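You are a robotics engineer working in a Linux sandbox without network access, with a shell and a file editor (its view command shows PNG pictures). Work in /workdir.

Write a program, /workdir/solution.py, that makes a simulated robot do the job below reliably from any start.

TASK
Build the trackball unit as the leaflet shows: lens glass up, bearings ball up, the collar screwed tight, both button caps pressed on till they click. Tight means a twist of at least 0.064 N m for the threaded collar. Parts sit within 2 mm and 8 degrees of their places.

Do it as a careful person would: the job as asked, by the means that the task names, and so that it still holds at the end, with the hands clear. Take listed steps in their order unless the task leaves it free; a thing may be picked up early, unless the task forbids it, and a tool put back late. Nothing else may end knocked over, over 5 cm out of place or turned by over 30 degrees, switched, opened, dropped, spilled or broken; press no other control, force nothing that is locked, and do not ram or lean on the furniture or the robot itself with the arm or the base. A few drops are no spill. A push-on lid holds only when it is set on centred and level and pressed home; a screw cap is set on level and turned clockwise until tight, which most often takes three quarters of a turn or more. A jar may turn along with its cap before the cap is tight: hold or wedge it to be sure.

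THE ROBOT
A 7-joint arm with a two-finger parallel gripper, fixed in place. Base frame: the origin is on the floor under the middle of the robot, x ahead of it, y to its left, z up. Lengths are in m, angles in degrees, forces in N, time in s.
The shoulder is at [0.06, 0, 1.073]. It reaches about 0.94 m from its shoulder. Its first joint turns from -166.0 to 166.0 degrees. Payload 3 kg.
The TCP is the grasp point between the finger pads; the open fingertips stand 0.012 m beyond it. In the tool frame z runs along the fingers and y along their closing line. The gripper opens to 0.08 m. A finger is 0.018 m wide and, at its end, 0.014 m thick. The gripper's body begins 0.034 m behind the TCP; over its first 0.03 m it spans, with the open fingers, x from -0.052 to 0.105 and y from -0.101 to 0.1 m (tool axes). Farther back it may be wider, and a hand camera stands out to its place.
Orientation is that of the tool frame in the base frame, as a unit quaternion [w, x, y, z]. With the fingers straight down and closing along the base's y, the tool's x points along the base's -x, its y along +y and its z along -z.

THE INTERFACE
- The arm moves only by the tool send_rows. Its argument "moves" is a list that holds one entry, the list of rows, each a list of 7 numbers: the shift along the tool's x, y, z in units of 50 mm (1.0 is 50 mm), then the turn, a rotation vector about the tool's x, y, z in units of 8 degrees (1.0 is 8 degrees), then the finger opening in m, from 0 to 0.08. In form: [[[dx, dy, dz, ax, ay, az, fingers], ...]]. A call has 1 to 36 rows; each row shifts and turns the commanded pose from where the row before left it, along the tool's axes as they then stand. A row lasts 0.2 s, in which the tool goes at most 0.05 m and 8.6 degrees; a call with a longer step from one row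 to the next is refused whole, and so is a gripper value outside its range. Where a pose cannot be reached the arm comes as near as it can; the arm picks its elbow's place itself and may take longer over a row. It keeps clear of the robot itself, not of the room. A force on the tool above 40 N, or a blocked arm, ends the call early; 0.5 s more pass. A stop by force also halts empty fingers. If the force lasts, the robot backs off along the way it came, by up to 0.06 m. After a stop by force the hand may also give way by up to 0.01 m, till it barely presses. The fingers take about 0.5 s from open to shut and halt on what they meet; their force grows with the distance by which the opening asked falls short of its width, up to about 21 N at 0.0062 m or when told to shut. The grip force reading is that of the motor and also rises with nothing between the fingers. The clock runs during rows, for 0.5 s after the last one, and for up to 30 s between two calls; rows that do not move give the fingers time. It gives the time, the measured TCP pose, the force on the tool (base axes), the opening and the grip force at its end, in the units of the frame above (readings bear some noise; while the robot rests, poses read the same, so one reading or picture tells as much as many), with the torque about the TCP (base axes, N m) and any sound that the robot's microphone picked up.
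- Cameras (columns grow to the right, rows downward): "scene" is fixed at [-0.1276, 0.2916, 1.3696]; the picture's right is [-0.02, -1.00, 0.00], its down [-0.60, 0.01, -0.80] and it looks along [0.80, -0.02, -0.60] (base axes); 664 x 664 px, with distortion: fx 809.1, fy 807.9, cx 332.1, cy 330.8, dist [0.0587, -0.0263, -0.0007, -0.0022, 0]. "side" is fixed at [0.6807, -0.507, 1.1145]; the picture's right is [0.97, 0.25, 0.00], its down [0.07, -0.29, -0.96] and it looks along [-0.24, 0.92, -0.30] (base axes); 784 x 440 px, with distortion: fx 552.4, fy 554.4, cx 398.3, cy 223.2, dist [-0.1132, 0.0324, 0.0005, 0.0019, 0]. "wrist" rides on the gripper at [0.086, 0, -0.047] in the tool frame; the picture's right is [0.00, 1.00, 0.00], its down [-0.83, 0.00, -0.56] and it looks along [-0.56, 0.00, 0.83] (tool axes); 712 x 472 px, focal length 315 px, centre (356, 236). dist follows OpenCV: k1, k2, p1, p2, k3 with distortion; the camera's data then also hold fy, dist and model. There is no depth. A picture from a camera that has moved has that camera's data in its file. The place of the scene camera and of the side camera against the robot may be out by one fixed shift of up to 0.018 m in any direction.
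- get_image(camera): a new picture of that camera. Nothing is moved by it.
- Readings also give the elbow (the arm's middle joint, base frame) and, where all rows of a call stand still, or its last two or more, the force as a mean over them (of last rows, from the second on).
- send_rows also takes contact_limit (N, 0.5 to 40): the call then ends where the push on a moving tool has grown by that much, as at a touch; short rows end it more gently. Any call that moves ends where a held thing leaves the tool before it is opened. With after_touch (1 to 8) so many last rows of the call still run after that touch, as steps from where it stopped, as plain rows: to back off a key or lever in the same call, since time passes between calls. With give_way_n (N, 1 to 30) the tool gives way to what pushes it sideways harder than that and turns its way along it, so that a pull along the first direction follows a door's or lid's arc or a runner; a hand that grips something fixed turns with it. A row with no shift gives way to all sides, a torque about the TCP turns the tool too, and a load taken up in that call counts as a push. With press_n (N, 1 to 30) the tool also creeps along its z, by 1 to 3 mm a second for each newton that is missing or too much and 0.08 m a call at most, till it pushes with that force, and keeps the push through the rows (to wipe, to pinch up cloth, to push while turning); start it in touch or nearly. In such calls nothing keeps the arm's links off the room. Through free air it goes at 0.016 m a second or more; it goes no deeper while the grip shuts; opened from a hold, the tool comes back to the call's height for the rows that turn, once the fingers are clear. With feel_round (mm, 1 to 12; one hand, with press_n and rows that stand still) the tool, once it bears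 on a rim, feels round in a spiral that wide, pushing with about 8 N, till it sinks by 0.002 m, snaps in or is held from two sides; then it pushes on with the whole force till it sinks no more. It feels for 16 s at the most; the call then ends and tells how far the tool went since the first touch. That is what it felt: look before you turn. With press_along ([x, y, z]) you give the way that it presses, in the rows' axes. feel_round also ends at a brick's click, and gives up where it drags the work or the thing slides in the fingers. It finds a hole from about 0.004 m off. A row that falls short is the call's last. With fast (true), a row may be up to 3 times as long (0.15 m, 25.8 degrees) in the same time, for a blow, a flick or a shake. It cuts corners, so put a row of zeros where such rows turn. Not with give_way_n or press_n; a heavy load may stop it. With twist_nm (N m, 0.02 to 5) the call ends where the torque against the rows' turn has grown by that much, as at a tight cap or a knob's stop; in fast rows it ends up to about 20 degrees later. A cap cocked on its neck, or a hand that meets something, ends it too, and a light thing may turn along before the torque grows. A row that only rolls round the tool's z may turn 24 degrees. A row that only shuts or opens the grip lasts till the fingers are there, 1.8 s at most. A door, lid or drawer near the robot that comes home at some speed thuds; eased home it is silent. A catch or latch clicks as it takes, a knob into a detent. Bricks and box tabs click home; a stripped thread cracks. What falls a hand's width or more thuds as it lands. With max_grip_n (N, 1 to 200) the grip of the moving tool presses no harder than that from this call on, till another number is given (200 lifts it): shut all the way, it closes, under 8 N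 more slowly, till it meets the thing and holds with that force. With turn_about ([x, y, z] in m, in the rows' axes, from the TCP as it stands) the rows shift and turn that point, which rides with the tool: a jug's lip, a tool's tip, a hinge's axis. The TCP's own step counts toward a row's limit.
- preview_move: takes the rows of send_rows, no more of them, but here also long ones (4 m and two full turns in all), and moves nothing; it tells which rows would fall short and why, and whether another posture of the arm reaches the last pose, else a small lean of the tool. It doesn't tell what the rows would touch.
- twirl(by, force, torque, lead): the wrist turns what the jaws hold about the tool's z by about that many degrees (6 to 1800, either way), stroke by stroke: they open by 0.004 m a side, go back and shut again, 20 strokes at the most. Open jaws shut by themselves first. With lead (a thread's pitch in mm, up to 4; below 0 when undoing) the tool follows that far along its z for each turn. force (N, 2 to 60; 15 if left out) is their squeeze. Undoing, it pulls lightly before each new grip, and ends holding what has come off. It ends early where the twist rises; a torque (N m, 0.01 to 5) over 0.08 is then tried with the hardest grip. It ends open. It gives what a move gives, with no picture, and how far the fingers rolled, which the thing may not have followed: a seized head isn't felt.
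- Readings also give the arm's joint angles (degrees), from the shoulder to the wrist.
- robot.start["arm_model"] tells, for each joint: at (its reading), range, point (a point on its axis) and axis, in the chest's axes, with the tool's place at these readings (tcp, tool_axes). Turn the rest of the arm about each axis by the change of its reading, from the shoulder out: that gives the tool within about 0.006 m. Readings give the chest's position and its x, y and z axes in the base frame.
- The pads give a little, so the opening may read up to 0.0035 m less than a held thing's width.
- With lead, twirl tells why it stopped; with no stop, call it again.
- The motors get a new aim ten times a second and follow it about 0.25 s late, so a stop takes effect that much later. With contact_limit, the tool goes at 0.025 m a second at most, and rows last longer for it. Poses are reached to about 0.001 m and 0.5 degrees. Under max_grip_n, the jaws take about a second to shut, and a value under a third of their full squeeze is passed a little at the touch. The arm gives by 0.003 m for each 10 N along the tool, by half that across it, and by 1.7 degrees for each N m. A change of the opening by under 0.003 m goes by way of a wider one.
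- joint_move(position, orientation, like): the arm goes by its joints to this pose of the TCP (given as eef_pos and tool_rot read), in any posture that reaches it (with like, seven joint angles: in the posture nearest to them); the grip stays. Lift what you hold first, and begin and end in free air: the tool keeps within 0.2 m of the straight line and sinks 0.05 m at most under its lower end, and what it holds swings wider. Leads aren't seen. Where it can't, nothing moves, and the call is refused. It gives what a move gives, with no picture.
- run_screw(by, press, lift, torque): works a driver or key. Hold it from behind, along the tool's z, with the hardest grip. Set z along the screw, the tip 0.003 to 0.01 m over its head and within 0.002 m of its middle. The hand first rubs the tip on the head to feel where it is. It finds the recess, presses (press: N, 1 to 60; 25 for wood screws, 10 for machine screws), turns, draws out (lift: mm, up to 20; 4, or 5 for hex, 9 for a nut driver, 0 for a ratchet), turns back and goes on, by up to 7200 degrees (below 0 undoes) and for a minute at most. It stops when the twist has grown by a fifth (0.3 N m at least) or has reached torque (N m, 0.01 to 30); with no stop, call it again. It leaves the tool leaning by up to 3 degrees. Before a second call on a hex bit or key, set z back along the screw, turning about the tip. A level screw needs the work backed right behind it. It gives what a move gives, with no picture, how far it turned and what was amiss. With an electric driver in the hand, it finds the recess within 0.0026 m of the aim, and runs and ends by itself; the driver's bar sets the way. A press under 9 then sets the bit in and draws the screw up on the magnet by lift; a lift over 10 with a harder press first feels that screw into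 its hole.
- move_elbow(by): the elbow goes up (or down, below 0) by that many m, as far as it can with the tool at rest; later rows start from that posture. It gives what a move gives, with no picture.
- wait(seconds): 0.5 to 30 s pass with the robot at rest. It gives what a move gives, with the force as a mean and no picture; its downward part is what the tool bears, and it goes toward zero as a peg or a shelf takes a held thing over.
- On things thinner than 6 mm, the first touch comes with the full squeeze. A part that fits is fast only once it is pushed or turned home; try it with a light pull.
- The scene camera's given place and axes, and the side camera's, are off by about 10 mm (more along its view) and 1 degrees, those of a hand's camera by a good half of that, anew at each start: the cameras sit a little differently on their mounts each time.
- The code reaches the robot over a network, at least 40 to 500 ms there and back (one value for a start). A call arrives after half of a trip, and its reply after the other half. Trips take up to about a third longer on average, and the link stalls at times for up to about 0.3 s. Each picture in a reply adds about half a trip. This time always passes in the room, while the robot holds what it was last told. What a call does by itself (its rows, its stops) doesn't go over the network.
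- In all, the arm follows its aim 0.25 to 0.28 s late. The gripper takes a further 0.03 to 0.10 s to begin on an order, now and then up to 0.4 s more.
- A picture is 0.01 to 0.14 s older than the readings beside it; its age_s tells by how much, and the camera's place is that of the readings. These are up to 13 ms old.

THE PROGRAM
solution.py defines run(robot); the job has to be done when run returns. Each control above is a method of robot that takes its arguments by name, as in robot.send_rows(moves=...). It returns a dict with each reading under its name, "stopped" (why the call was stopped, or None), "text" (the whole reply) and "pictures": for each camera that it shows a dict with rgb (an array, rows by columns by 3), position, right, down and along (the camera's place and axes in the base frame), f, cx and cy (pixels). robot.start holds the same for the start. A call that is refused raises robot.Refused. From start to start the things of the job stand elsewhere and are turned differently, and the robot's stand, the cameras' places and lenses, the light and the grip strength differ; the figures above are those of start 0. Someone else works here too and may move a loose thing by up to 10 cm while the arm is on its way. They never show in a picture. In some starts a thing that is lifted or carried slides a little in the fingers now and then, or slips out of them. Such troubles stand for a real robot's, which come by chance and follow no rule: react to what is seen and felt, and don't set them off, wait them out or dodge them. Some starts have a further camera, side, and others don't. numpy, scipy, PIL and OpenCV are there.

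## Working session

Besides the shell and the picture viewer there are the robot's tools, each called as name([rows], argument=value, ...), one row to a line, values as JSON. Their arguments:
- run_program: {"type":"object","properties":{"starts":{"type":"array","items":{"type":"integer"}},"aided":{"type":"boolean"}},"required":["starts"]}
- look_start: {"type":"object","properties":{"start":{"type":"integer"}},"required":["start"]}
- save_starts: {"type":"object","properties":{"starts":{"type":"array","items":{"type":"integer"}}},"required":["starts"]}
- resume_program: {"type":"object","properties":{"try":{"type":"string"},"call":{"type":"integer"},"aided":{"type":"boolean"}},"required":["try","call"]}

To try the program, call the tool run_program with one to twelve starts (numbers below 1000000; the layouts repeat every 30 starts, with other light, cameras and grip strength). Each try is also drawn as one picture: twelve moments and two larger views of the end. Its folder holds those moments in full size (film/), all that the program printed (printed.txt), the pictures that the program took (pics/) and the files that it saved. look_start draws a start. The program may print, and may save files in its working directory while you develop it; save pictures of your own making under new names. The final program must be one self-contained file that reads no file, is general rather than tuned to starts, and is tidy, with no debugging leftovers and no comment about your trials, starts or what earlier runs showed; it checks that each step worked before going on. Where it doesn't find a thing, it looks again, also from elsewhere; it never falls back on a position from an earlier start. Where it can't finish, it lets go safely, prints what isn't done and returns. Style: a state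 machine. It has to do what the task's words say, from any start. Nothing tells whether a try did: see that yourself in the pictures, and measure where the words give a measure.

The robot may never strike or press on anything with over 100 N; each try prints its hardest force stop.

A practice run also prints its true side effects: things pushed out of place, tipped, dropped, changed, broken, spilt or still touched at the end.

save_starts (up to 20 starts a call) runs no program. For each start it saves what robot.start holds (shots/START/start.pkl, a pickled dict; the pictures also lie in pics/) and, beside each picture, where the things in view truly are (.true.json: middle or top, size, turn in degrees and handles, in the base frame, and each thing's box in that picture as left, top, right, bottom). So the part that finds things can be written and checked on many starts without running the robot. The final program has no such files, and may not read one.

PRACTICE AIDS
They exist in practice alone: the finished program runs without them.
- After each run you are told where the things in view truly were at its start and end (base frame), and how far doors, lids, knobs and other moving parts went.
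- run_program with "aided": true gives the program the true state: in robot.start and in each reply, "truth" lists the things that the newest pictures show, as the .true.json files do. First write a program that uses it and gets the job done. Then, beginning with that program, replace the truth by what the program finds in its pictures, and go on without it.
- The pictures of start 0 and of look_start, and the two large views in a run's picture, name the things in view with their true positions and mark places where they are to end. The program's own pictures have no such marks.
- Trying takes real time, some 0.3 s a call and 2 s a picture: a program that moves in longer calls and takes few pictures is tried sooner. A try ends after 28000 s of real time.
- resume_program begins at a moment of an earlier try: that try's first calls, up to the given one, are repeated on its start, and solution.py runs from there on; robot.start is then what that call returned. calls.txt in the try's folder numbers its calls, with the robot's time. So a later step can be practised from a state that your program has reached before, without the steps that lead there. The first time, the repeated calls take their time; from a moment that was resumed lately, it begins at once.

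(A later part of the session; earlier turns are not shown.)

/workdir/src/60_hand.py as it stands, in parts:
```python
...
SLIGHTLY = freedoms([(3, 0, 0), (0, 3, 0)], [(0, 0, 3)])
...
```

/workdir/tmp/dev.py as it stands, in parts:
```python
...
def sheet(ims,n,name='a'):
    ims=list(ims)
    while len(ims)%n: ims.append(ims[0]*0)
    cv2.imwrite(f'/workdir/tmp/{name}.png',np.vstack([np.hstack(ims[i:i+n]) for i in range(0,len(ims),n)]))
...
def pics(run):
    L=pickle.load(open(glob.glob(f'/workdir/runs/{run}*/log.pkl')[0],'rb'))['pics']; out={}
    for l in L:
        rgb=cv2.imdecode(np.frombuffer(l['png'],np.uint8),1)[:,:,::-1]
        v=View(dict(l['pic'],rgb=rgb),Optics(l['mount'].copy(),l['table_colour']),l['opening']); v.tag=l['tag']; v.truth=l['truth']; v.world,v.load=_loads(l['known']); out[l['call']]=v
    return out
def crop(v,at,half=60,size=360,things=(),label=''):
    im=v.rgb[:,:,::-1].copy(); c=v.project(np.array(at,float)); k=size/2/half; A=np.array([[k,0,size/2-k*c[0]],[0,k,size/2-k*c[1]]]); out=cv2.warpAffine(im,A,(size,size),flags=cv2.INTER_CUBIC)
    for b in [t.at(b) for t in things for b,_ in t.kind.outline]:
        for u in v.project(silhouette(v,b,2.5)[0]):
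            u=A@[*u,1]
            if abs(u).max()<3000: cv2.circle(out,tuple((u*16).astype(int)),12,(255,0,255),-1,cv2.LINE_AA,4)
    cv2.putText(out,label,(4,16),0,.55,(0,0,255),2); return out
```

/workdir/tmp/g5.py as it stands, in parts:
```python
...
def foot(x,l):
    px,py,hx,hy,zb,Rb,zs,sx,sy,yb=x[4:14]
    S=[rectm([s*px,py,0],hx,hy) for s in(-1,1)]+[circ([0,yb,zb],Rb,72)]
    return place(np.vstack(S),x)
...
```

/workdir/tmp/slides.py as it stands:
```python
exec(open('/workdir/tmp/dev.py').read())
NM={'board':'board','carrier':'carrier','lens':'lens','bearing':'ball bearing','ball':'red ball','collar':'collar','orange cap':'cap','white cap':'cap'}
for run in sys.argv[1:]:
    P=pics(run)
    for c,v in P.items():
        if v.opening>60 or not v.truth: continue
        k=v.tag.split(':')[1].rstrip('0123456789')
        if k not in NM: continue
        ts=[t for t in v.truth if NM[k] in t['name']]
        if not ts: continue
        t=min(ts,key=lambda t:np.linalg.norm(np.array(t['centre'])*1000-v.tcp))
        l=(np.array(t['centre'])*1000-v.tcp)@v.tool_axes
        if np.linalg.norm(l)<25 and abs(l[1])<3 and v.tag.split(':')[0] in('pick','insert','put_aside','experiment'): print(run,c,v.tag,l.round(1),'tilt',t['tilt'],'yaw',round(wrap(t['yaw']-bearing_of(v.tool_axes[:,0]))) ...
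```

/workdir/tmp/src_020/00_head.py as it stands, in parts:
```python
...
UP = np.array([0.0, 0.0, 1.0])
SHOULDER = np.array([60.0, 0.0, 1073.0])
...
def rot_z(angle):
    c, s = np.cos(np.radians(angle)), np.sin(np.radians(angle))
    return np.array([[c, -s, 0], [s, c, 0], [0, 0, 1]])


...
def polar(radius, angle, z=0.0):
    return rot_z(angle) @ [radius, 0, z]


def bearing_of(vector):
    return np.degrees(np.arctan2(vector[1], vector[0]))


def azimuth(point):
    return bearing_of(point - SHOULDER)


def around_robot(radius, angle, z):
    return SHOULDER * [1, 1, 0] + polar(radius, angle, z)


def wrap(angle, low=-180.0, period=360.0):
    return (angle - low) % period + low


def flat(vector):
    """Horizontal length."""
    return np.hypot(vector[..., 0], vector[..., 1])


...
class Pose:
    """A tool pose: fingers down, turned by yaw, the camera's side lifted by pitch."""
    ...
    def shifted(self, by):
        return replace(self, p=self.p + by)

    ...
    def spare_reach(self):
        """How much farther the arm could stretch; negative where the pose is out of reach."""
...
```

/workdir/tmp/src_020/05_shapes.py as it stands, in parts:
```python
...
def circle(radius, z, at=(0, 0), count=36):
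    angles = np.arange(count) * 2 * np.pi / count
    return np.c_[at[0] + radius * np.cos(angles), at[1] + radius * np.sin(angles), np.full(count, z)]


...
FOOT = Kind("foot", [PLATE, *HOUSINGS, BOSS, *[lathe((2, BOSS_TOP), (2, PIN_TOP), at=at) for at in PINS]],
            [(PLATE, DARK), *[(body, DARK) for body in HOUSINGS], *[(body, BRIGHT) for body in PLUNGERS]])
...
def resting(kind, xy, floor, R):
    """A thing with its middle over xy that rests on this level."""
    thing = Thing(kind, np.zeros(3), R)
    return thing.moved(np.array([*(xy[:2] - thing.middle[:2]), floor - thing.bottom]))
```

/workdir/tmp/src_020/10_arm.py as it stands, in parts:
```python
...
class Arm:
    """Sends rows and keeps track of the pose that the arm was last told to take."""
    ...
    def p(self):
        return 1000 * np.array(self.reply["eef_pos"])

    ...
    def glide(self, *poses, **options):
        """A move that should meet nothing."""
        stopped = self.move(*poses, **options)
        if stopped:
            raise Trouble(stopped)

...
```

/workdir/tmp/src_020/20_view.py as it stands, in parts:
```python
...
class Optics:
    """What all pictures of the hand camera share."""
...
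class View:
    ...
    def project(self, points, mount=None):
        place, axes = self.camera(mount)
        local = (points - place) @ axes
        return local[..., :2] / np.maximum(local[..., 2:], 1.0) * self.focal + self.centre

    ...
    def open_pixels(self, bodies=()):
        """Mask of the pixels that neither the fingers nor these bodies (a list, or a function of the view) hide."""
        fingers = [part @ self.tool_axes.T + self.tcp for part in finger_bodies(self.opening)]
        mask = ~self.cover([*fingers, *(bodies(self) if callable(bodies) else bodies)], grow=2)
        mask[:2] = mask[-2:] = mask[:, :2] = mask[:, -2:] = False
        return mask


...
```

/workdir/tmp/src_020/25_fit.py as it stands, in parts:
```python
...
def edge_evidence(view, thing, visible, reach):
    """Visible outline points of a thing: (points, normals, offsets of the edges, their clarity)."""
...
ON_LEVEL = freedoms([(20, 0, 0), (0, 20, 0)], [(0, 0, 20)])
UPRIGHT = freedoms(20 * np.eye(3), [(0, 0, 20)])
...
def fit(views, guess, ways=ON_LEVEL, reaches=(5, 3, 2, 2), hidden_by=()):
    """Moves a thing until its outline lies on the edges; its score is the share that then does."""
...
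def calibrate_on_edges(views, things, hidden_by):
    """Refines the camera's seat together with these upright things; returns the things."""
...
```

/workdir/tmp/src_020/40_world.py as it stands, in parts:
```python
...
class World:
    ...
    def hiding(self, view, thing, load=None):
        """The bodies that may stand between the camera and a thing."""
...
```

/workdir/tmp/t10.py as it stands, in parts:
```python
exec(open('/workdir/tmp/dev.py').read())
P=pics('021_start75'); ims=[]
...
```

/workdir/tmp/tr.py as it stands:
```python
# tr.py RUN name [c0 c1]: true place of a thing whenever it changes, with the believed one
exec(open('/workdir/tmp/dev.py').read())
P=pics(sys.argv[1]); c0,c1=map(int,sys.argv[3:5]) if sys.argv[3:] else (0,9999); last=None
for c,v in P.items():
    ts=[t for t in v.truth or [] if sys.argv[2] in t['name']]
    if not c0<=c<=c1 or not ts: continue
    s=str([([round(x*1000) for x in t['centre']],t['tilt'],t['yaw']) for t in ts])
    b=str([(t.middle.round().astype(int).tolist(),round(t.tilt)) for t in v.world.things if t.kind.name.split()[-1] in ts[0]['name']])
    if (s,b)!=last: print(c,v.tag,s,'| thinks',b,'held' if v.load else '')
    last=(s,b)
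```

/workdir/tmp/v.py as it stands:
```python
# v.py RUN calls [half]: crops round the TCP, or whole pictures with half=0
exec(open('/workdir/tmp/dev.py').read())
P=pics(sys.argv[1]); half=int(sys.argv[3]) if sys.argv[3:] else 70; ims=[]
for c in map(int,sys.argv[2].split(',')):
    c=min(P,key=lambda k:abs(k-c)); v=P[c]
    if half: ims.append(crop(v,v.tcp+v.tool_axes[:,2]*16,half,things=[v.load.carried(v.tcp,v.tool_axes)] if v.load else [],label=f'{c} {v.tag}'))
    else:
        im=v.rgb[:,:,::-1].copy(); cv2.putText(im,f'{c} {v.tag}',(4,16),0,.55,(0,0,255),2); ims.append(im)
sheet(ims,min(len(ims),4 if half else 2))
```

```bash
cd /workdir && python3 tmp/slides.py 021_start74 | cut -c12-; python3 tmp/tr.py 021_start74 'foot'; python3 tmp/v.py 021_start74 214,245,276,310,348,373,154,489 45; awk '$1>=215 && $1<=243' runs/021_start74/calls.log | cut -c1-130 | sed 's/insert:bearing4//; s/\[.mean force.*//'
```

```text
 49 pick:board0 [-0.9  0.1 22.5] tilt 0 yaw -30 w 55.3
 55 insert:board0 [-0.2  0.5  7.5] tilt 1 yaw -30 w 43.0
 83 insert:carrier1 [0.6 0.1 9. ] tilt 0 yaw -15 w 44.1
 109 insert:lens2 [ 0.6 -0.4 10.8] tilt 0 yaw 50 w 11.3
 154 insert:bearing3 [-2.5  0.4  8.1] tilt 0 yaw -174 w 9.4
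 196 pick:bearing4 [-0.6 -0.2  8. ] tilt 0 yaw 13 w 9.3
 214 insert:bearing4 [-2.   0.3  9.6] tilt 0 yaw 170 w 8.9
 245 insert:bearing4 [-0.6  0.1 10.1] tilt 21 yaw 168 w 8.8
 276 insert:bearing4 [0.1 0.3 9.6] tilt 36 yaw 165 w 8.8
 310 insert:bearing4 [-0.2  0.   9.6] tilt 38 yaw 164 w 8.9
 348 put_aside:bearing4 [-0.6 -0.1  8.6] tilt 43 yaw 162 w 9.0
 373 insert:bearing4 [-0.8 -0.4  8.6] tilt 0 yaw 13 w 9.2
 400 pick:bearing5 [-2.7  0.5 13.1] tilt 157 yaw 12 w 8.7
 417 pick:bearing5 [ 4.5 -0.2  8.5] tilt 91 yaw -93 w 9.1
 436 pick:bearing5 [-3.2 -0.4 12.4] tilt 157 yaw 11 w 9.0
 453 pick:bearing5 [5.5 0.  9.5] tilt 90 yaw -91 w 9.0
 472 pick:bearing5 [-6.5  0.3  8.5] tilt 23 yaw 162 w 8.7
 489 insert:bearing5 [-2.4 -0.  10.1] tilt 0 yaw 145 w 8.7
 511 insert:ball6 [ 1.3 -0.3  3.4] tilt 0 yaw -148 w 32.7
 536 insert:collar7 [-0.5  0.2  9.1] tilt 0 yaw -169 w 52.7
 595 insert:orange cap8 [-1.2 -0.  11.4] tilt 0 yaw 179 w 39.3
 619 pick:white cap9 [-3.5  0.7 10.8] tilt 0 yaw -90 w 18.9
 655 insert:white cap9 [-0.5  0.1 13.1] tilt 1 yaw -1 w 38.8
3 survey:board0 [([842, -176, 757], 0, 167.0)] | thinks [] 
19 calibrate:board0 [([842, -176, 757], 0, 167.0)] | thinks [([843, -176, 756], 0)] 
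29 place_foot:board0 [([842, -176, 757], 0, 167.0)] | thinks [([842, -176, 758], 0)] 
37 examine_foot:board0 [([784, -164, 757], 0, 149.0)] | thinks [([782, -163, 757], 0)] 
43 find_part:board0 [([784, -164, 757], 0, 149.0)] | thinks [([784, -164, 757], 0)] 
71 find_part:carrier1 [([784, -164, 757], 0, 149.0)] | thinks [([785, -164, 757], 0)] 
165 find_part:bearing4 [([784, -164, 757], 0, 149.0)] | thinks [([785, -163, 757], 0)] 
184 find_part:bearing4 [([784, -164, 757], 0, 149.0)] | thinks [([784, -164, 757], 0)] 
386 find_part:bearing5 [([784, -164, 757], 0, 149.0)] | thinks [([783, -165, 757], 0)] 
499 find_part:ball6 [([784, -164, 757], 0, 149.0)] | thinks [([784, -165, 757], 0)] 
525 find_part:collar7 [([784, -164, 757], 0, 149.0)] | thinks [([784, -164, 757], 0)] 
582 release:collar7 [([785, -164, 757], 0, 148.0)] | thinks [([784, -164, 757], 0)] 
584 find_part:orange cap8 [([785, -164, 757], 0, 148.0)] | thinks [([785, -164, 757], 0)] 
607 find_part:white cap9 [([785, -164, 757], 0, 148.0)] | thinks [([787, -165, 757], 0)] 
644 find_part:white cap9 [([785, -164, 757], 0, 148.0)] | thinks [([784, -164, 757], 0)] 
663 examine_foot:white cap9 [([785, -164, 757], 0, 148.0)] | thinks [([785, -165, 757], 0)] 
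215  4 {} 445.0 [801.8, -165.3, 797.2] [0.0, -0.3, 3.4] [-0.02, -0.02, -0.02] 0.0089 18.1 
216  4 {} 446.5 [797.4, -163.8, 797.2] [0.7, 0.6, 2.8] [0.03, 0.01, 0.0] 0.0089 17.5 
217  4 {} 448.2 [798.5, -165.2, 797.3] [0.6, 0.0, 2.6] [-0.01, -0.03, 0.0] 0.0089 18.1 
218  4 {} 449.8 [798.5, -163.9, 796.8] [1.1, 0.1, 0.4] [-0.03, 0.05, -0.01] 0.0089 17.8 
219  4 {} 451.4 [797.4, -165.3, 797.4] [-0.4, -0.1, 0.6] [0.0, -0.02, -0.02] 0.0089 17.6 
220  4 {} 453.0 [798.9, -164.3, 796.5] [0.9, -0.6, 1.4] [0.0, 0.04, -0.02] 0.0089 17.7 
221  1 {} 453.9 [798.4, -164.3, 798.4] [0.4, -0.4, 0.3] [-0.01, 0.01, 0.01] 0.0089 17.6 []
222  4 {} 455.5 [798.8, -164.3, 796.2] [1.1, -0.3, 1.8] [0.01, -0.01, -0.02] 0.0089 17.7 
223  4 {} 457.1 [798.4, -164.3, 796.7] [-0.1, -0.4, -0.3] [-0.01, 0.01, 0.0] 0.0089 17.6 
224  4 {} 458.7 [799.0, -164.4, 794.8] [2.7, -0.2, 0.2] [-0.01, -0.03, -0.01] 0.0089 17.7 
225  1 {} 459.6 [798.6, -165.1, 796.9] [-0.1, 1.2, -0.9] [0.05, -0.01, -0.01] 0.0089 17.7 []
226  4 {} 461.2 [797.7, -164.2, 795.9] [3.6, -0.6, 0.9] [-0.02, -0.04, -0.01] 0.0088 17.6 
227  4 {} 462.8 [797.3, -164.5, 794.5] [3.4, -0.6, 2.0] [0.05, 0.01, 0.0] 0.0088 17.6 
228  4 {} 464.4 [796.2, -164.6, 795.5] [2.9, -0.4, 2.0] [0.0, -0.05, 0.01] 0.0088 17.2 
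229  1 {} 465.4 [795.0, -164.7, 797.5] [0.1, 0.1, 0.5] [0.02, -0.01, 0.01] 0.0088 17.6 []
230  4 {} 467.0 [798.7, -165.5, 797.0] [-0.8, 1.2, 3.0] [0.0, -0.02, -0.04] 0.0088 17.6 
231  4 {} 468.6 [796.8, -164.4, 794.8] [-0.1, 0.0, 2.1] [-0.05, -0.01, 0.02] 0.0088 17.8 
232  1 {} 469.5 [796.8, -164.3, 796.6] [-0.2, 0.0, 1.2] [-0.04, -0.01, -0.01] 0.0088 17.5 []
233  4 {} 471.1 [797.2, -164.7, 794.8] [0.0, 0.5, 1.9] [0.0, 0.02, -0.02] 0.0088 17.8 
234  4 {} 472.7 [796.0, -164.6, 794.8] [0.2, -0.5, 0.2] [-0.04, -0.02, -0.02] 0.0088 18.2 
235  4 {} 474.2 [796.5, -164.9, 794.8] [0.8, 1.5, 3.2] [0.01, -0.02, 0.01] 0.0088 17.5 
236  1 {} 475.2 [795.9, -164.8, 795.6] [0.6, 1.4, -1.0] [-0.01, -0.01, 0.03] 0.0088 17.7 []
237  4 {} 476.8 [796.9, -164.9, 795.0] [0.1, -0.1, 0.7] [0.02, 0.0, 0.01] 0.0088 17.5 
238  4 {} 478.4 [796.1, -164.4, 794.7] [-0.6, -0.1, 1.7] [-0.02, 0.01, -0.04] 0.0088 17.6 
239  4 {} 480.0 [796.1, -164.4, 794.7] [0.6, -0.4, 0.9] [0.0, -0.01, 0.0] 0.0088 17.2 
240  4 {} 481.5 [796.2, -164.0, 795.0] [0.5, -1.0, 0.0] [-0.01, -0.04, -0.02] 0.0088 17.5 
241  4 {} 483.1 [795.8, -164.7, 795.3] [1.6, 1.2, 0.8] [0.02, 0.03, 0.01] 0.0088 18.0 
242  4 {} 484.7 [795.9, -164.7, 794.8] [3.2, 1.1, 1.8] [0.01, 0.0, -0.02] 0.0088 17.5 
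243  1 {} 485.7 [795.0, -164.8, 796.6] [0.9, 0.1, -0.5] [0.0, 0.0, 0.01] 0.0088 17.4 []
```

View /workdir/tmp/a.png

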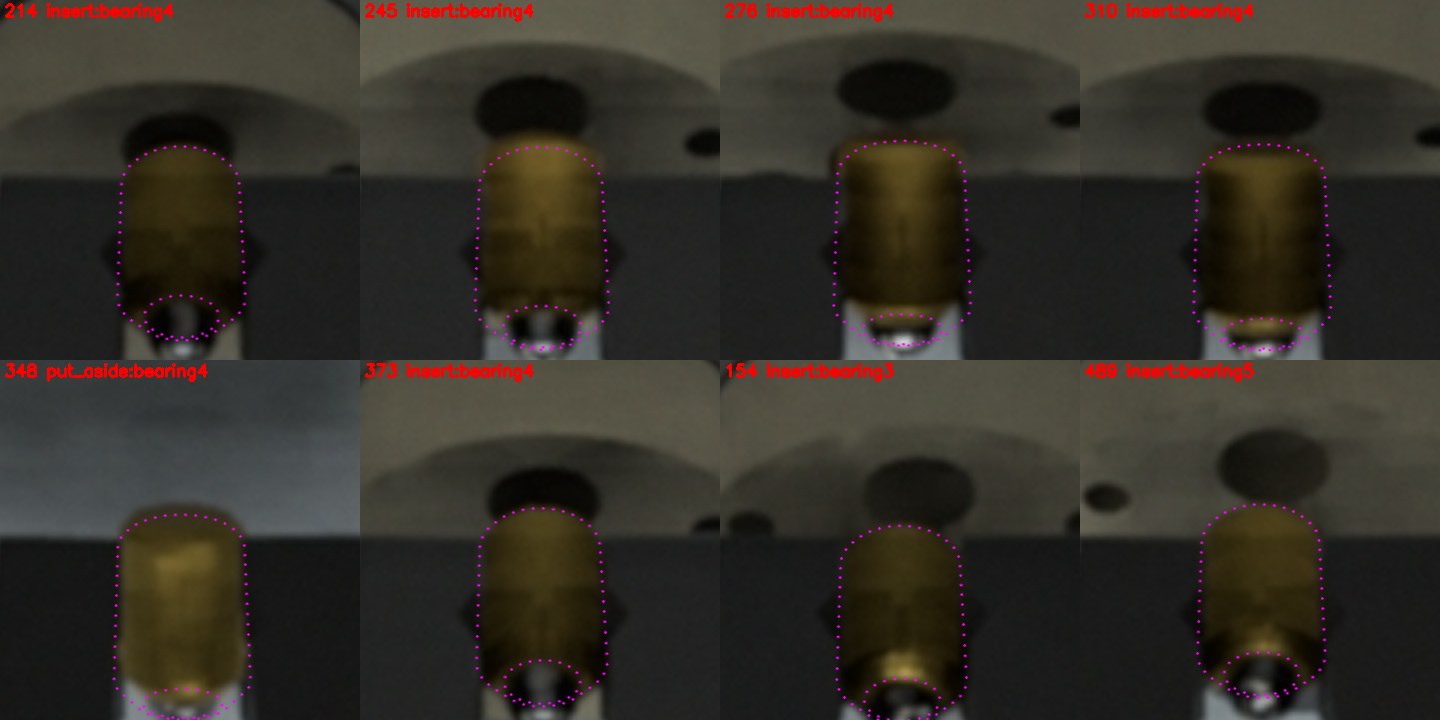

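```bash
cd /workdir && cat > tmp/mkexp.py <<'EOF'
# mkexp.py FILE: solution.py = head, shapes, arm + the experiment
import sys
src=''.join(open(f'/workdir/src/{f}').read()+'\n' for f in ('00_head.py','05_shapes.py','10_arm.py'))+open(sys.argv[1]).read()
open('/workdir/solution.py','w').write(src)
EOF
cat > tmp/x1.py <<'EOF'
def run(robot):
    arm=Arm(robot); f=open('x.log','w'); rng=np.random.default_rng(0)
    np.set_printoptions(precision=2,suppress=True,linewidth=200)
    arm.glide(Pose(around_robot(520,-12,900),-12),rest=2)
    for yaw in (0,100,180):
      for r in (600,700,730,755,770):
        base=Pose(around_robot(r,-8,850),-8+yaw)
        base=base.shifted(polar(0,0))
        if base.spare_reach()<3: continue
        arm.glide(base.shifted(6*UP),rest=2); e0=(arm.p-arm.aim.p)@rot_z(-8)
        E=[];D=[]
        for k in range(5):
            g=base.shifted([*rng.normal(0,1,2),0])
            arm.glide(g.shifted(2.5*UP),g,rest=2); e=(arm.p-g.p)@rot_z(-8); E.append(e)
            for j in range(2):
                arm.glide(arm.aim.shifted(-1.3*UP),rest=3); D.append((arm.p-arm.aim.p)@rot_z(-8)-e)
            arm.glide(arm.aim.shifted(4*UP))
        E=np.array(E);D=np.array(D)
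        print(yaw,r,'spare',round(base.spare_reach()),'e0',e0,'mean',E.mean(0),'sd',E.std(0),'drift rms',np.sqrt((D**2).mean(0)),'max',abs(D).max(0),arm.reply['joint angles'],file=f,flush=True)
      arm.glide(Pose(around_robot(560,-8,900),arm.aim.yaw),rest=1)
EOF
python3 tmp/mkexp.py tmp/x1.py; grep -h "truly, at the start" runs/021_start74/printed.txt | head -1 | cut -c1-50
```

```text
(no output)
```

run_program(starts=[74])

```text
start 74: the program ran to its end; ended at 466 s after 319 calls; force stops 0; side effects: none; picture: runs/022_start74/film.png
truly, at the start (base frame, m): weighted foot middle [0.842, -0.176, 0.757], turned 167.0 degrees; blue sensor board middle [0.842, 0.134, 0.755], turned -60.0 degrees; bearing carrier middle [0.7, -0.095, 0.747], turned 77.0 degrees; lens barrel middle [0.635, -0.113, 0.747], turned -149.0 degrees; ball bearing unit middle [0.669, -0.22, 0.748], turned -19.0 degrees; ball bearing unit middle [0.765, -0.059, 0.748], turned 64.0 degrees; ball bearing unit middle [0.876, -0.094, 0.748], turned 4.0 degrees; red ball middle [0.679, -0.005, 0.757], turned 12.0 degrees; threaded collar middle [0.725, -0.263, 0.766], turned 11.0 degrees; button cap middle [0.825, -0.328, 0.746], turned -110.0 degrees; button cap middle [0.828, -0.058, 0.746], turned -64.0 degrees
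truly, at the end (base frame, m): weighted foot middle [0.842, -0.176, 0.757], turned 167.0 degrees; blue sensor board middle [0.842, 0.134, 0.755], turned -60.0 degrees; bearing carrier middle [0.7, -0.095, 0.747], turned 77.0 degrees; lens barrel middle [0.635, -0.113, 0.747], turned -149.0 degrees; ball bearing unit middle [0.669, -0.22, 0.748], turned -19.0 degrees; ball bearing unit middle [0.765, -0.059, 0.748], turned 64.0 degrees; ball bearing unit middle [0.876, -0.094, 0.748], turned 4.0 degrees; red ball middle [0.679, -0.005, 0.757], turned 12.0 degrees; threaded collar middle [0.725, -0.263, 0.766], turned 11.0 degrees; button cap middle [0.825, -0.328, 0.746], turned -110.0 degrees; button cap middle [0.828, -0.058, 0.746], turned -64.0 degrees; small parts tray middle [0.822, 0.09, 0.746], turned -80.0 degrees; leaflet middle [1.029, -0.129, 0.873], turned -90.0 degrees
```

```bash
cd /workdir && cat runs/022_start74/x.log; python3 mk.py
```

```text
0 600 spare 207 e0 [-1.37  2.13  1.9 ] mean [-0.28 -0.1   0.12] sd [0.63 0.48 0.6 ] drift rms [0.67 0.69 0.71] max [1.38 1.37 1.7 ] [-24.8, 28.0, 16.8, 116.4, -13.0, 37.3, 8.6]
0 700 spare 107 e0 [ 1.01  0.06 -0.1 ] mean [-0.24 -0.3   0.5 ] sd [0.66 0.34 0.46] drift rms [0.76 0.61 0.55] max [1.57 1.1  0.9 ] [-20.0, 42.7, 14.6, 90.2, -13.2, 48.8, 7.6]
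0 730 spare 77 e0 [-1.72 -1.36 -1.1 ] mean [-0.95  0.   -0.44] sd [0.24 0.35 0.48] drift rms [0.23 0.13 0.74] max [0.59 0.24 1.4 ] [-19.8, 48.1, 15.6, 80.8, -14.5, 53.1, 7.6]
0 755 spare 52 e0 [ 0.52  1.66 -0.1 ] mean [-0.69  0.09 -0.14] sd [0.22 0.72 0.55] drift rms [0.39 0.68 0.52] max [0.63 1.15 0.8 ] [-17.9, 53.4, 14.7, 70.9, -14.0, 57.5, 6.7]
0 770 spare 37 e0 [-0.2   0.64 -0.5 ] mean [-0.32  0.33 -0.54] sd [0.47 0.26 0.66] drift rms [0.63 0.42 0.8 ] max [1.15 0.95 1.4 ] [-16.6, 57.4, 14.1, 63.5, -13.6, 60.7, 5.9]
100 600 spare 207 e0 [-1.55 -0.92 -0.8 ] mean [-1.02 -0.56 -0.28] sd [0.6  0.43 0.3 ] drift rms [0.26 0.77 0.63] max [0.46 1.19 1.1 ] [-39.4, 31.4, 32.0, 115.9, -25.9, 39.7, -82.7]
100 700 spare 107 e0 [-1.31 -2.08  1.7 ] mean [-1.31 -0.44 -0.76] sd [0.17 0.66 0.88] drift rms [0.49 0.57 0.56] max [0.89 1.34 1.  ] [-31.3, 46.1, 28.4, 89.5, -26.4, 51.1, -85.4]
100 730 spare 77 e0 [-1.58 -1.64 -0.9 ] mean [-1.69 -0.66 -0.34] sd [0.29 0.55 0.61] drift rms [0.49 0.9  0.54] max [0.89 1.54 0.9 ] [-29.5, 51.3, 29.2, 80.1, -27.7, 55.7, -85.6]
100 755 spare 52 e0 [-2.17 -0.03 -1.  ] mean [-1.47 -0.35  0.  ] sd [0.68 0.63 0.73] drift rms [0.57 0.61 0.69] max [1.3 1.3 1.3] [-26.5, 56.2, 28.1, 70.5, -27.2, 59.7, -87.3]
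100 770 spare 37 e0 [-0.3   0.63 -0.6 ] mean [-0.77 -0.24 -0.04] sd [0.53 0.26 0.27] drift rms [0.48 0.69 0.54] max [0.92 1.25 0.8 ] [-24.9, 59.2, 27.2, 64.2, -26.5, 62.3, -88.9]
180 600 spare 207 e0 [-1.66 -0.13  0.1 ] mean [-1.33 -0.21 -0.5 ] sd [0.31 0.71 0.21] drift rms [0.45 0.55 0.7 ] max [0.96 1.13 1.4 ] [-51.7, 37.0, 45.3, 115.1, -38.4, 43.8, -155.1]
180 700 spare 107 e0 [ 0.9  -1.27 -2.7 ] mean [-0.25 -0.85 -0.7 ] sd [0.53 0.66 0.4 ] drift rms [0.53 0.49 0.55] max [0.96 1.05 0.8 ] [-39.9, 50.9, 40.5, 88.4, -38.0, 55.1, -159.5]
180 730 spare 77 e0 [-0.62 -1.3  -1.3 ] mean [-0.58 -0.36 -0.28] sd [0.4  0.57 0.51] drift rms [0.53 0.57 0.37] max [0.96 1.08 0.6 ] [-36.2, 55.1, 39.1, 79.3, -37.4, 58.6, -161.7]
180 755 spare 52 e0 [-0.76 -0.03 -1.4 ] mean [-0.47  0.07 -0.88] sd [0.36 0.56 0.43] drift rms [0.24 0.42 0.5 ] max [0.44 0.95 0.9 ] [-32.6, 59.2, 37.8, 70.5, -36.7, 62.0, -163.6]
180 770 spare 37 e0 [-0.37 -0.29 -1.1 ] mean [-0.74  0.02 -0.78] sd [0.48 0.37 0.4 ] drift rms [0.6  0.48 0.62] max [1.29 1.03 1.  ] [-30.7, 63.4, 39.0, 62.8, -38.3, 65.6, -164.7]
95842
```

```bash
cd /workdir && cat > tmp/t11.py <<'EOF'
exec(open('/workdir/tmp/dev.py').read())
def show(v,thing,half=150,size=480):
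    hid=partial(v.world.hiding,thing=thing,load=v.load); t=fit([v],thing,SLIGHTLY,hidden_by=hid)
    pts,n,off,cl=edge_evidence(v,t,v.open_pixels(hid),2)
    im=crop(v,t.middle,half,size,label=f'{t.score:.2f}'); c=v.project(t.middle); k=size/2/half
    im=(255*(im/255.)**0.7).astype(np.uint8)
    for u,o,q in zip(v.project(pts),off,cl):
        g=q*np.exp(-(o/.9)**2); cv2.circle(im,tuple(((u-c)*k+size/2).round().astype(int)),1,(0,255,0) if g>.5 else (0,0,255) if q<.5 else (255,0,0),-1)
    return im
if __name__=='__main__':
    ims=[]
    for run,cs in (('021_start72',(57,65,67)),('021_start74',(178,180,665))):
        P=pics(run)
        for c in cs: v=P[c]; ims.append(show(v,v.world.foot,190))
    sheet(ims,3)
EOF
python3 tmp/t11.py; for r in runs/021*; do echo -n "${r:14} "; grep -E " feet |examine_foot.* foot \[" $r/dev.log | awk '{printf "%s ", $NF}'; echo -n " | "; grep -E "insert.* refit foot" $r/dev.log | awk '{printf "%s ", $NF}'; echo; done
```

```text
61 0.72 0.67 0.62 0.57 0.55 0.53  | 0.63 0.66 0.62 0.72 0.74 
63 0.78  | 0.83 0.69 0.91 0.71 0.54 
64 0.69 0.69  | 0.78 0.68 0.65 0.90 0.76 
66 0.77 0.87 0.83 0.84  | 0.82 0.64 
67 0.78  | 0.78 0.82 0.86 0.68 0.71 
68 0.67 0.52  | 0.68 0.71 0.69 0.69 0.51 
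69 0.67 0.78 0.81 0.88 0.82 0.83 0.81  | 
70 0.76 0.75 0.62  | 0.78 0.77 0.83 0.70 0.92 
72 0.76 0.53 0.54 0.53  | 0.29 0.43 0.61 0.60 0.54 0.69 
73 0.69 0.87 0.82 0.66  | 0.67 0.74 0.83 0.70 0.90 
74 0.73 0.51 0.52 0.53 0.55 0.49  | 0.61 0.66 0.69 0.68 0.66 
75 0.69 0.89 0.94  | 0.62 0.63 
```

View /workdir/tmp/a.png

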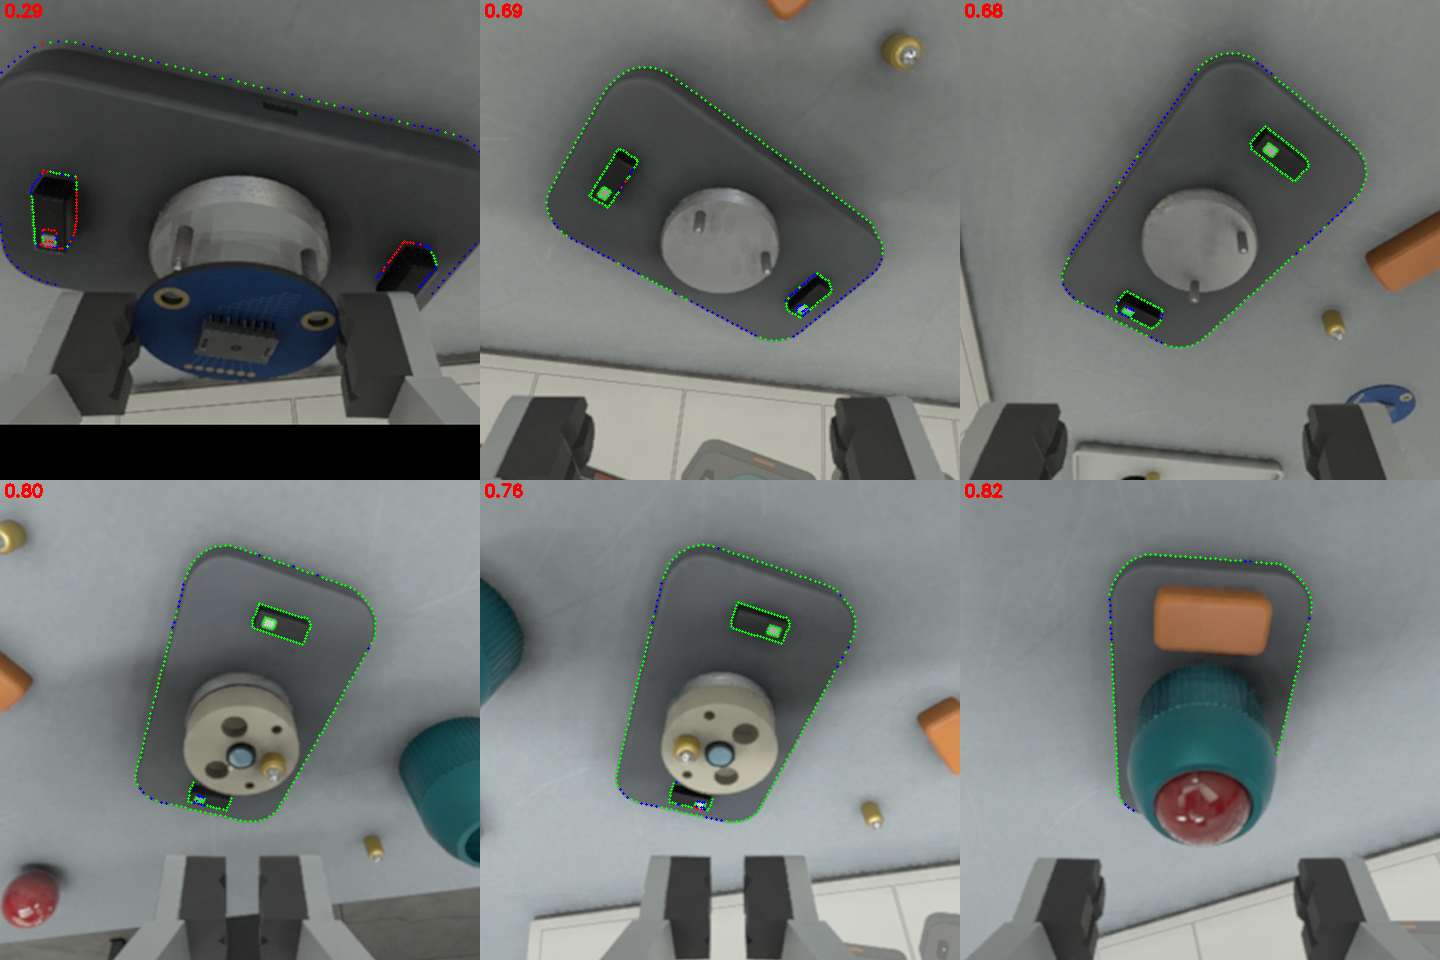

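```bash
cd /workdir && cat > tmp/t12.py <<'EOF'
exec(open('/workdir/tmp/dev.py').read())
for d in sorted(glob.glob(f'/workdir/runs/{sys.argv[1]}*')):
    run=d.split('/')[-1]; P=pics(run)
    cal=[v for v in P.values() if v.tag.startswith('calibrate')][-4:]
    after=[v for v in P.values() if v.tag.split(':')[0] in('find_part',)][0]
    print(run[4:],'table %.2f'%after.world.table,'mount',after.optics.mount,'feat',cal[0].optics.mount,'yaws',[round(bearing_of(-v.tool_axes[:,0])-azimuth(v.tcp)) for v in cal],'tilt',[round(np.degrees(np.arccos(-v.given_axes[2,2]))) for v in cal])
    # all pictures with the foot at rest before the collar
    V=[v for v in P.values() if v.world.foot and len(v.world.fitted)<7 and v.tag.split(':')[0] in ('examine_foot','insert','release','calibrate','find_part','pick') and flat(v.world.foot.p-after.world.foot.p)<3]
    V=[v for v in V if abs(v.project(after.world.foot.middle)-v.centre).max()<230 and not v.tag.startswith('release')]
    opt=Optics(after.optics.mount.copy(),after.optics.table_colour)
    for v in V: v.optics=opt
    f,=calibrate_on_edges(V,[after.world.foot],lambda v,t: v.world.hiding(v,t,v.load))
    print('       ',len(V),'z %.2f'%f.p[2],'mount',opt.mount)
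EOF
python3 tmp/t12.py 021
```

```text
start61 table 740.66 mount [ 2.15  2.01  6.99 -0.23  0.56 -0.17] feat [ 1.82  1.62  7.48 -0.27  0.61 -0.21] yaws [-103, -15, 75, -195] tilt [14, 34, 34, 14]
        21 z 740.06 mount [ 2.37  1.83  7.31 -0.17  0.53 -0.21]
start63 table 740.03 mount [  0.32  -0.7  -11.19   0.07  -0.16   0.04] feat [  0.42  -1.15 -11.27  -0.    -0.17   0.04] yaws [-103, -14, 73, -196] tilt [14, 14, 14, 14]
        17 z 740.36 mount [  0.    -0.69 -11.63   0.07  -0.07   0.03]
start64 table 740.13 mount [ 3.07  2.39  3.51  0.27 -0.14  0.09] feat [ 3.38  2.34  3.41  0.24 -0.17  0.15] yaws [-102, -15, 72, -196] tilt [14, 14, 14, 14]
        11 z 740.70 mount [ 2.91  2.63  2.85  0.32 -0.11 -0.03]
start66 table 740.23 mount [-5.65 -2.35 -1.54  0.25 -0.12 -0.39] feat [-5.62 -1.83 -1.99  0.29 -0.13 -0.41] yaws [-88, 0, 88, -180] tilt [14, 14, 14, 14]
        15 z 740.66 mount [-5.96 -2.28 -1.96  0.23 -0.   -0.43]
start67 table 740.51 mount [ 5.6   0.23 -6.06 -0.59  0.34 -0.11] feat [ 5.86  0.57 -6.2  -0.51  0.31 -0.09] yaws [-103, -15, 73, -195] tilt [14, 34, 14, 14]
        15 z 740.41 mount [ 5.48  0.43 -6.1  -0.5   0.38 -0.14]
start68 table 740.16 mount [-1.92 -0.66 -1.59  0.17  0.72  0.32] feat [-1.45 -0.78 -1.41  0.14  0.67  0.41] yaws [-103, -15, 73, -195] tilt [15, 34, 14, 14]
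        17 z 740.25 mount [-2.08 -0.51 -1.87  0.25  0.78  0.28]
start69 table 740.42 mount [-3.94  0.65 11.96 -1.   -0.03  0.45] feat [-3.59  1.08 12.06 -0.92 -0.08  0.46] yaws [-102, -14, 73, 164] tilt [14, 14, 14, 14]
        38 z 739.94 mount [-4.16  0.19 12.23 -1.1   0.01  0.43]
start70 table 740.10 mount [-2.83 -6.68  4.05 -0.65 -0.15 -0.15] feat [-2.57 -6.56  3.39 -0.68 -0.17 -0.11] yaws [-103, -15, 73, -195] tilt [14, 14, 14, 14]
        18 z 740.75 mount [-3.21 -6.09  3.22 -0.5  -0.02 -0.3 ]
start72 table 740.35 mount [ 5.48 -1.81  9.76  0.14 -0.66  0.07] feat [ 5.54 -1.64  9.2   0.16 -0.66  0.07] yaws [-103, -15, 73, -196] tilt [14, 34, 14, 14]
        16 z 739.62 mount [ 5.35 -2.38 10.24  0.09 -0.66  0.15]
start73 table 740.82 mount [-4.27  0.07 -1.6   0.08  0.03 -0.15] feat [-4.06  0.28 -0.79  0.15  0.01 -0.15] yaws [-103, -14, 73, -196] tilt [14, 14, 14, 14]
        22 z 740.34 mount [-4.56  0.11 -1.25  0.12  0.15 -0.22]
start74 table 740.17 mount [-0.78 -1.12 -3.2   0.03 -0.56  0.22] feat [-0.6  -0.85 -3.49  0.05 -0.57  0.24] yaws [-103, -15, 76, 164] tilt [14, 35, 45, 14]
        27 z 739.97 mount [-0.66 -1.23 -3.17  0.04 -0.59  0.24]
start75 table 740.42 mount [ 0.53  0.88 -4.66 -0.19  0.73  0.05] feat [ 1.01  0.94 -4.69 -0.19  0.66  0.07] yaws [-103, -15, 73, -196] tilt [14, 14, 14, 14]
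        23 z 740.42 mount [ 0.52  0.74 -4.67 -0.23  0.71  0.04]
```

```bash
cd /workdir && cat > tmp/t13.py <<'EOF'
exec(open('/workdir/tmp/dev.py').read())
for run in sys.argv[1:]:
    P=pics(run); ref=None; print(run)
    mount=[v for v in P.values() if v.tag.startswith('find_part')][0].optics
    for c,v in P.items():
        if v.tag.split(':')[0] in ('examine_foot','calibrate','insert') and len(v.world.fitted)<5:
            v.optics=mount
            T=[t for t in v.truth if 'foot' in t['name']]
            if not T: continue
            g=resting(FOOT,np.array(T[0]['centre'])*1000,740.2,rot_z(T[0]['yaw']))
            hid=partial(v.world.hiding,thing=g,load=v.load)
            t=fit([v],g,UPRIGHT,hidden_by=hid); t2=fit([v],g,ON_LEVEL,hidden_by=hid)
            print(c,v.tag[:14],'yaw',round(bearing_of(-v.tool_axes[:,0])-azimuth(v.tcp)),'tilt',round(np.degrees(np.arccos(-v.given_axes[2,2]))),'r',round(flat(v.tcp-SHOULDER)),(t.p-g.p)@rot_z(azimuth(g.p)),'%.1f s %.2f'%(wrap(t.yaw-g.yaw),t.score),'|',((t2.p-g.p)@rot_z(azimuth(g.p)))[:2],'%.2f'%t2.score)
EOF
python3 tmp/t13.py 021_start72 021_start69 | head -44
```

```text
021_start72
19 calibrate:boar yaw -103 tilt 14 r 752 [-0.02 -0.37  1.18] 0.3 s 0.90 | [ 0.04 -0.3 ] 0.60
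21 calibrate:boar yaw -15 tilt 34 r 753 [ 0.12 -0.72  0.92] 0.3 s 0.88 | [ 0.53 -0.96] 0.63
23 calibrate:boar yaw 73 tilt 14 r 763 [-0.09 -0.46  1.11] 0.3 s 0.91 | [-0.1  -0.55] 0.61
25 calibrate:boar yaw -196 tilt 14 r 732 [-0.21 -0.67  1.17] 0.3 s 0.94 | [-0.27 -0.31] 0.56
37 examine_foot:b yaw 0 tilt 34 r 731 [ 0.61 -0.3   0.96] -0.0 s 0.88 | [ 0.96 -0.63] 0.67
39 examine_foot:b yaw 91 tilt 34 r 744 [ 0.22 -0.25  1.08] -0.1 s 0.94 | [0.19 0.07] 0.67
41 examine_foot:b yaw -180 tilt 34 r 753 [ 0.26 -0.39  1.1 ] -0.1 s 0.93 | [-0.17 -0.05] 0.64
57 insert:board0 yaw -7 tilt 34 r 738 [-0.26  0.1   1.04] 0.2 s 0.39 | [-0.   -0.35] 0.31
65 examine_foot:b yaw 15 tilt 34 r 731 [ 0.27 -0.22  1.07] -0.0 s 0.91 | [ 0.62 -0.35] 0.64
67 examine_foot:b yaw 106 tilt 34 r 745 [-0.07 -0.46  0.93] -0.0 s 0.84 | [-0.5  -0.04] 0.64
69 examine_foot:b yaw -165 tilt 34 r 750 [ 0.38 -0.34  1.28] -0.1 s 0.88 | [ 0.01 -0.23] 0.54
84 insert:board0 yaw -7 tilt 34 r 739 [-0.23  0.32  1.17] 0.9 s 0.51 | [-0.26 -0.26] 0.36
108 insert:carrier yaw 68 tilt 34 r 742 [ 0.33 -0.16  1.08] -0.1 s 0.87 | [0.16 0.3 ] 0.58
131 insert:lens2 yaw -7 tilt 34 r 740 [ 0.57 -0.36  0.97] -0.0 s 0.68 | [ 1.13 -0.98] 0.52
157 insert:bearing yaw -22 tilt 34 r 731 [ 0.55 -0.22  1.09] -0.0 s 0.63 | [ 0.21 -0.8 ] 0.45
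184 insert:bearing yaw 99 tilt 34 r 744 [-0.34  0.12  0.46] 0.3 s 0.77 | [-0.47  0.36] 0.73
021_start69
19 calibrate:boar yaw -102 tilt 14 r 578 [-0.05 -0.54  1.32] -0.4 s 0.94 | [-0.35 -0.47] 0.55
21 calibrate:boar yaw -14 tilt 14 r 606 [ 0.06 -0.43  1.21] -0.4 s 0.89 | [-0.01 -0.15] 0.62
23 calibrate:boar yaw 73 tilt 14 r 591 [-0.13 -0.58  1.08] -0.4 s 0.96 | [ 0.09 -0.63] 0.61
25 calibrate:boar yaw 164 tilt 14 r 559 [-0.02 -0.32  1.2 ] -0.4 s 0.94 | [ 0.05 -0.49] 0.61
45 examine_foot:b yaw -16 tilt 34 r 575 [-0.37 -0.04  1.3 ] -0.4 s 0.86 | [-0.09 -0.12] 0.58
47 examine_foot:b yaw 76 tilt 34 r 579 [ 0.07 -0.3   1.05] -0.3 s 0.90 | [ 0.39 -0.02] 0.66
49 examine_foot:b yaw 165 tilt 34 r 593 [-0.13 -0.49  0.89] -0.4 s 0.90 | [-0.43 -0.53] 0.70
62 examine_foot:b yaw 165 tilt 34 r 593 [-0.09 -0.61  0.91] -0.4 s 0.90 | [-0.4  -0.61] 0.70
64 examine_foot:b yaw 76 tilt 34 r 580 [-0.23 -0.21  0.87] -0.3 s 0.90 | [0.02 0.01] 0.70
66 examine_foot:b yaw -106 tilt 35 r 585 [-0.13 -0.41  1.18] -0.4 s 0.87 | [-0.54 -0.74] 0.59
82 insert:board0 yaw -174 tilt 34 r 584 [-0.44 -0.02  1.04] 0.0 s 0.90 | [-0.71 -0.3 ] 0.56
90 examine_foot:b yaw -15 tilt 34 r 576 [-0.35  0.34  1.25] 0.1 s 0.87 | [-0.01  0.26] 0.58
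92 examine_foot:b yaw 76 tilt 34 r 577 [-0.35  0.3   0.92] 0.2 s 0.93 | [-0.04  0.54] 0.70
94 examine_foot:b yaw 165 tilt 34 r 593 [-0.5   0.2   0.88] 0.1 s 0.92 | [-0.77  0.19] 0.73
110 examine_foot:b yaw 165 tilt 34 r 592 [-0.17 -0.01  0.92] 0.1 s 0.93 | [-0.43  0.01] 0.72
112 examine_foot:b yaw -15 tilt 35 r 574 [-0.24  0.28  1.37] 0.1 s 0.89 | [0.12 0.29] 0.60
114 examine_foot:b yaw -106 tilt 34 r 585 [-0.3  -0.26  1.15] 0.1 s 0.93 | [-0.64 -0.54] 0.64
132 examine_foot:b yaw -15 tilt 34 r 575 [-0.29  0.1   1.31] 0.1 s 0.84 | [0.19 0.07] 0.53
134 examine_foot:b yaw 76 tilt 34 r 580 [-0.26  0.09  0.85] 0.2 s 0.88 | [0.   0.36] 0.69
136 examine_foot:b yaw 165 tilt 34 r 592 [-0.32 -0.2   1.1 ] 0.1 s 0.89 | [-0.65 -0.19] 0.64
149 examine_foot:b yaw 165 tilt 34 r 592 [-0.09  0.13  1.  ] 0.1 s 0.89 | [-0.39  0.15] 0.66
151 examine_foot:b yaw 76 tilt 34 r 580 [-0.12 -0.05  0.81] 0.2 s 0.88 | [0.12 0.22] 0.70
153 examine_foot:b yaw -106 tilt 34 r 585 [-0.24 -0.09  1.32] 0.1 s 0.89 | [-0.62 -0.37] 0.59
```

```bash
cd /workdir && cat > tmp/t14.py <<'EOF'
__name__='x'
exec(open('/workdir/tmp/t11.py').read())
ims=[]
for run,cs in (('021_start72',(57,84)),('021_start63',None),('021_start68',None)):
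    P=pics(run)
    cs=cs or [c for c,v in P.items() if v.tag=='insert:white cap9'][:1]
    for c in cs:
        v=P[c]; f=replace(v.world.foot,p=np.array([*v.world.foot.p[:2],v.world.table])); ims.append(show(v,f,260,620))
print([t for t in P[19].truth if 'tray' in t['name']],[t for v in P.values() for t in v.truth if 'tray' in t['name']][:1])
sheet(ims,2)
EOF
python3 tmp/t14.py
```

```text
[{'name': 'small parts tray', 'centre': [0.376, 0.606, 0.746], 'size': [0.18, 0.15, 0.013], 'yaw': -43.0, 'tilt': 0, 'foot_top_z': [0.74, 0.753]}] [{'name': 'small parts tray', 'centre': [0.376, 0.606, 0.746], 'size': [0.18, 0.15, 0.013], 'yaw': -43.0, 'tilt': 0, 'foot_top_z': [0.74, 0.753]}]
```

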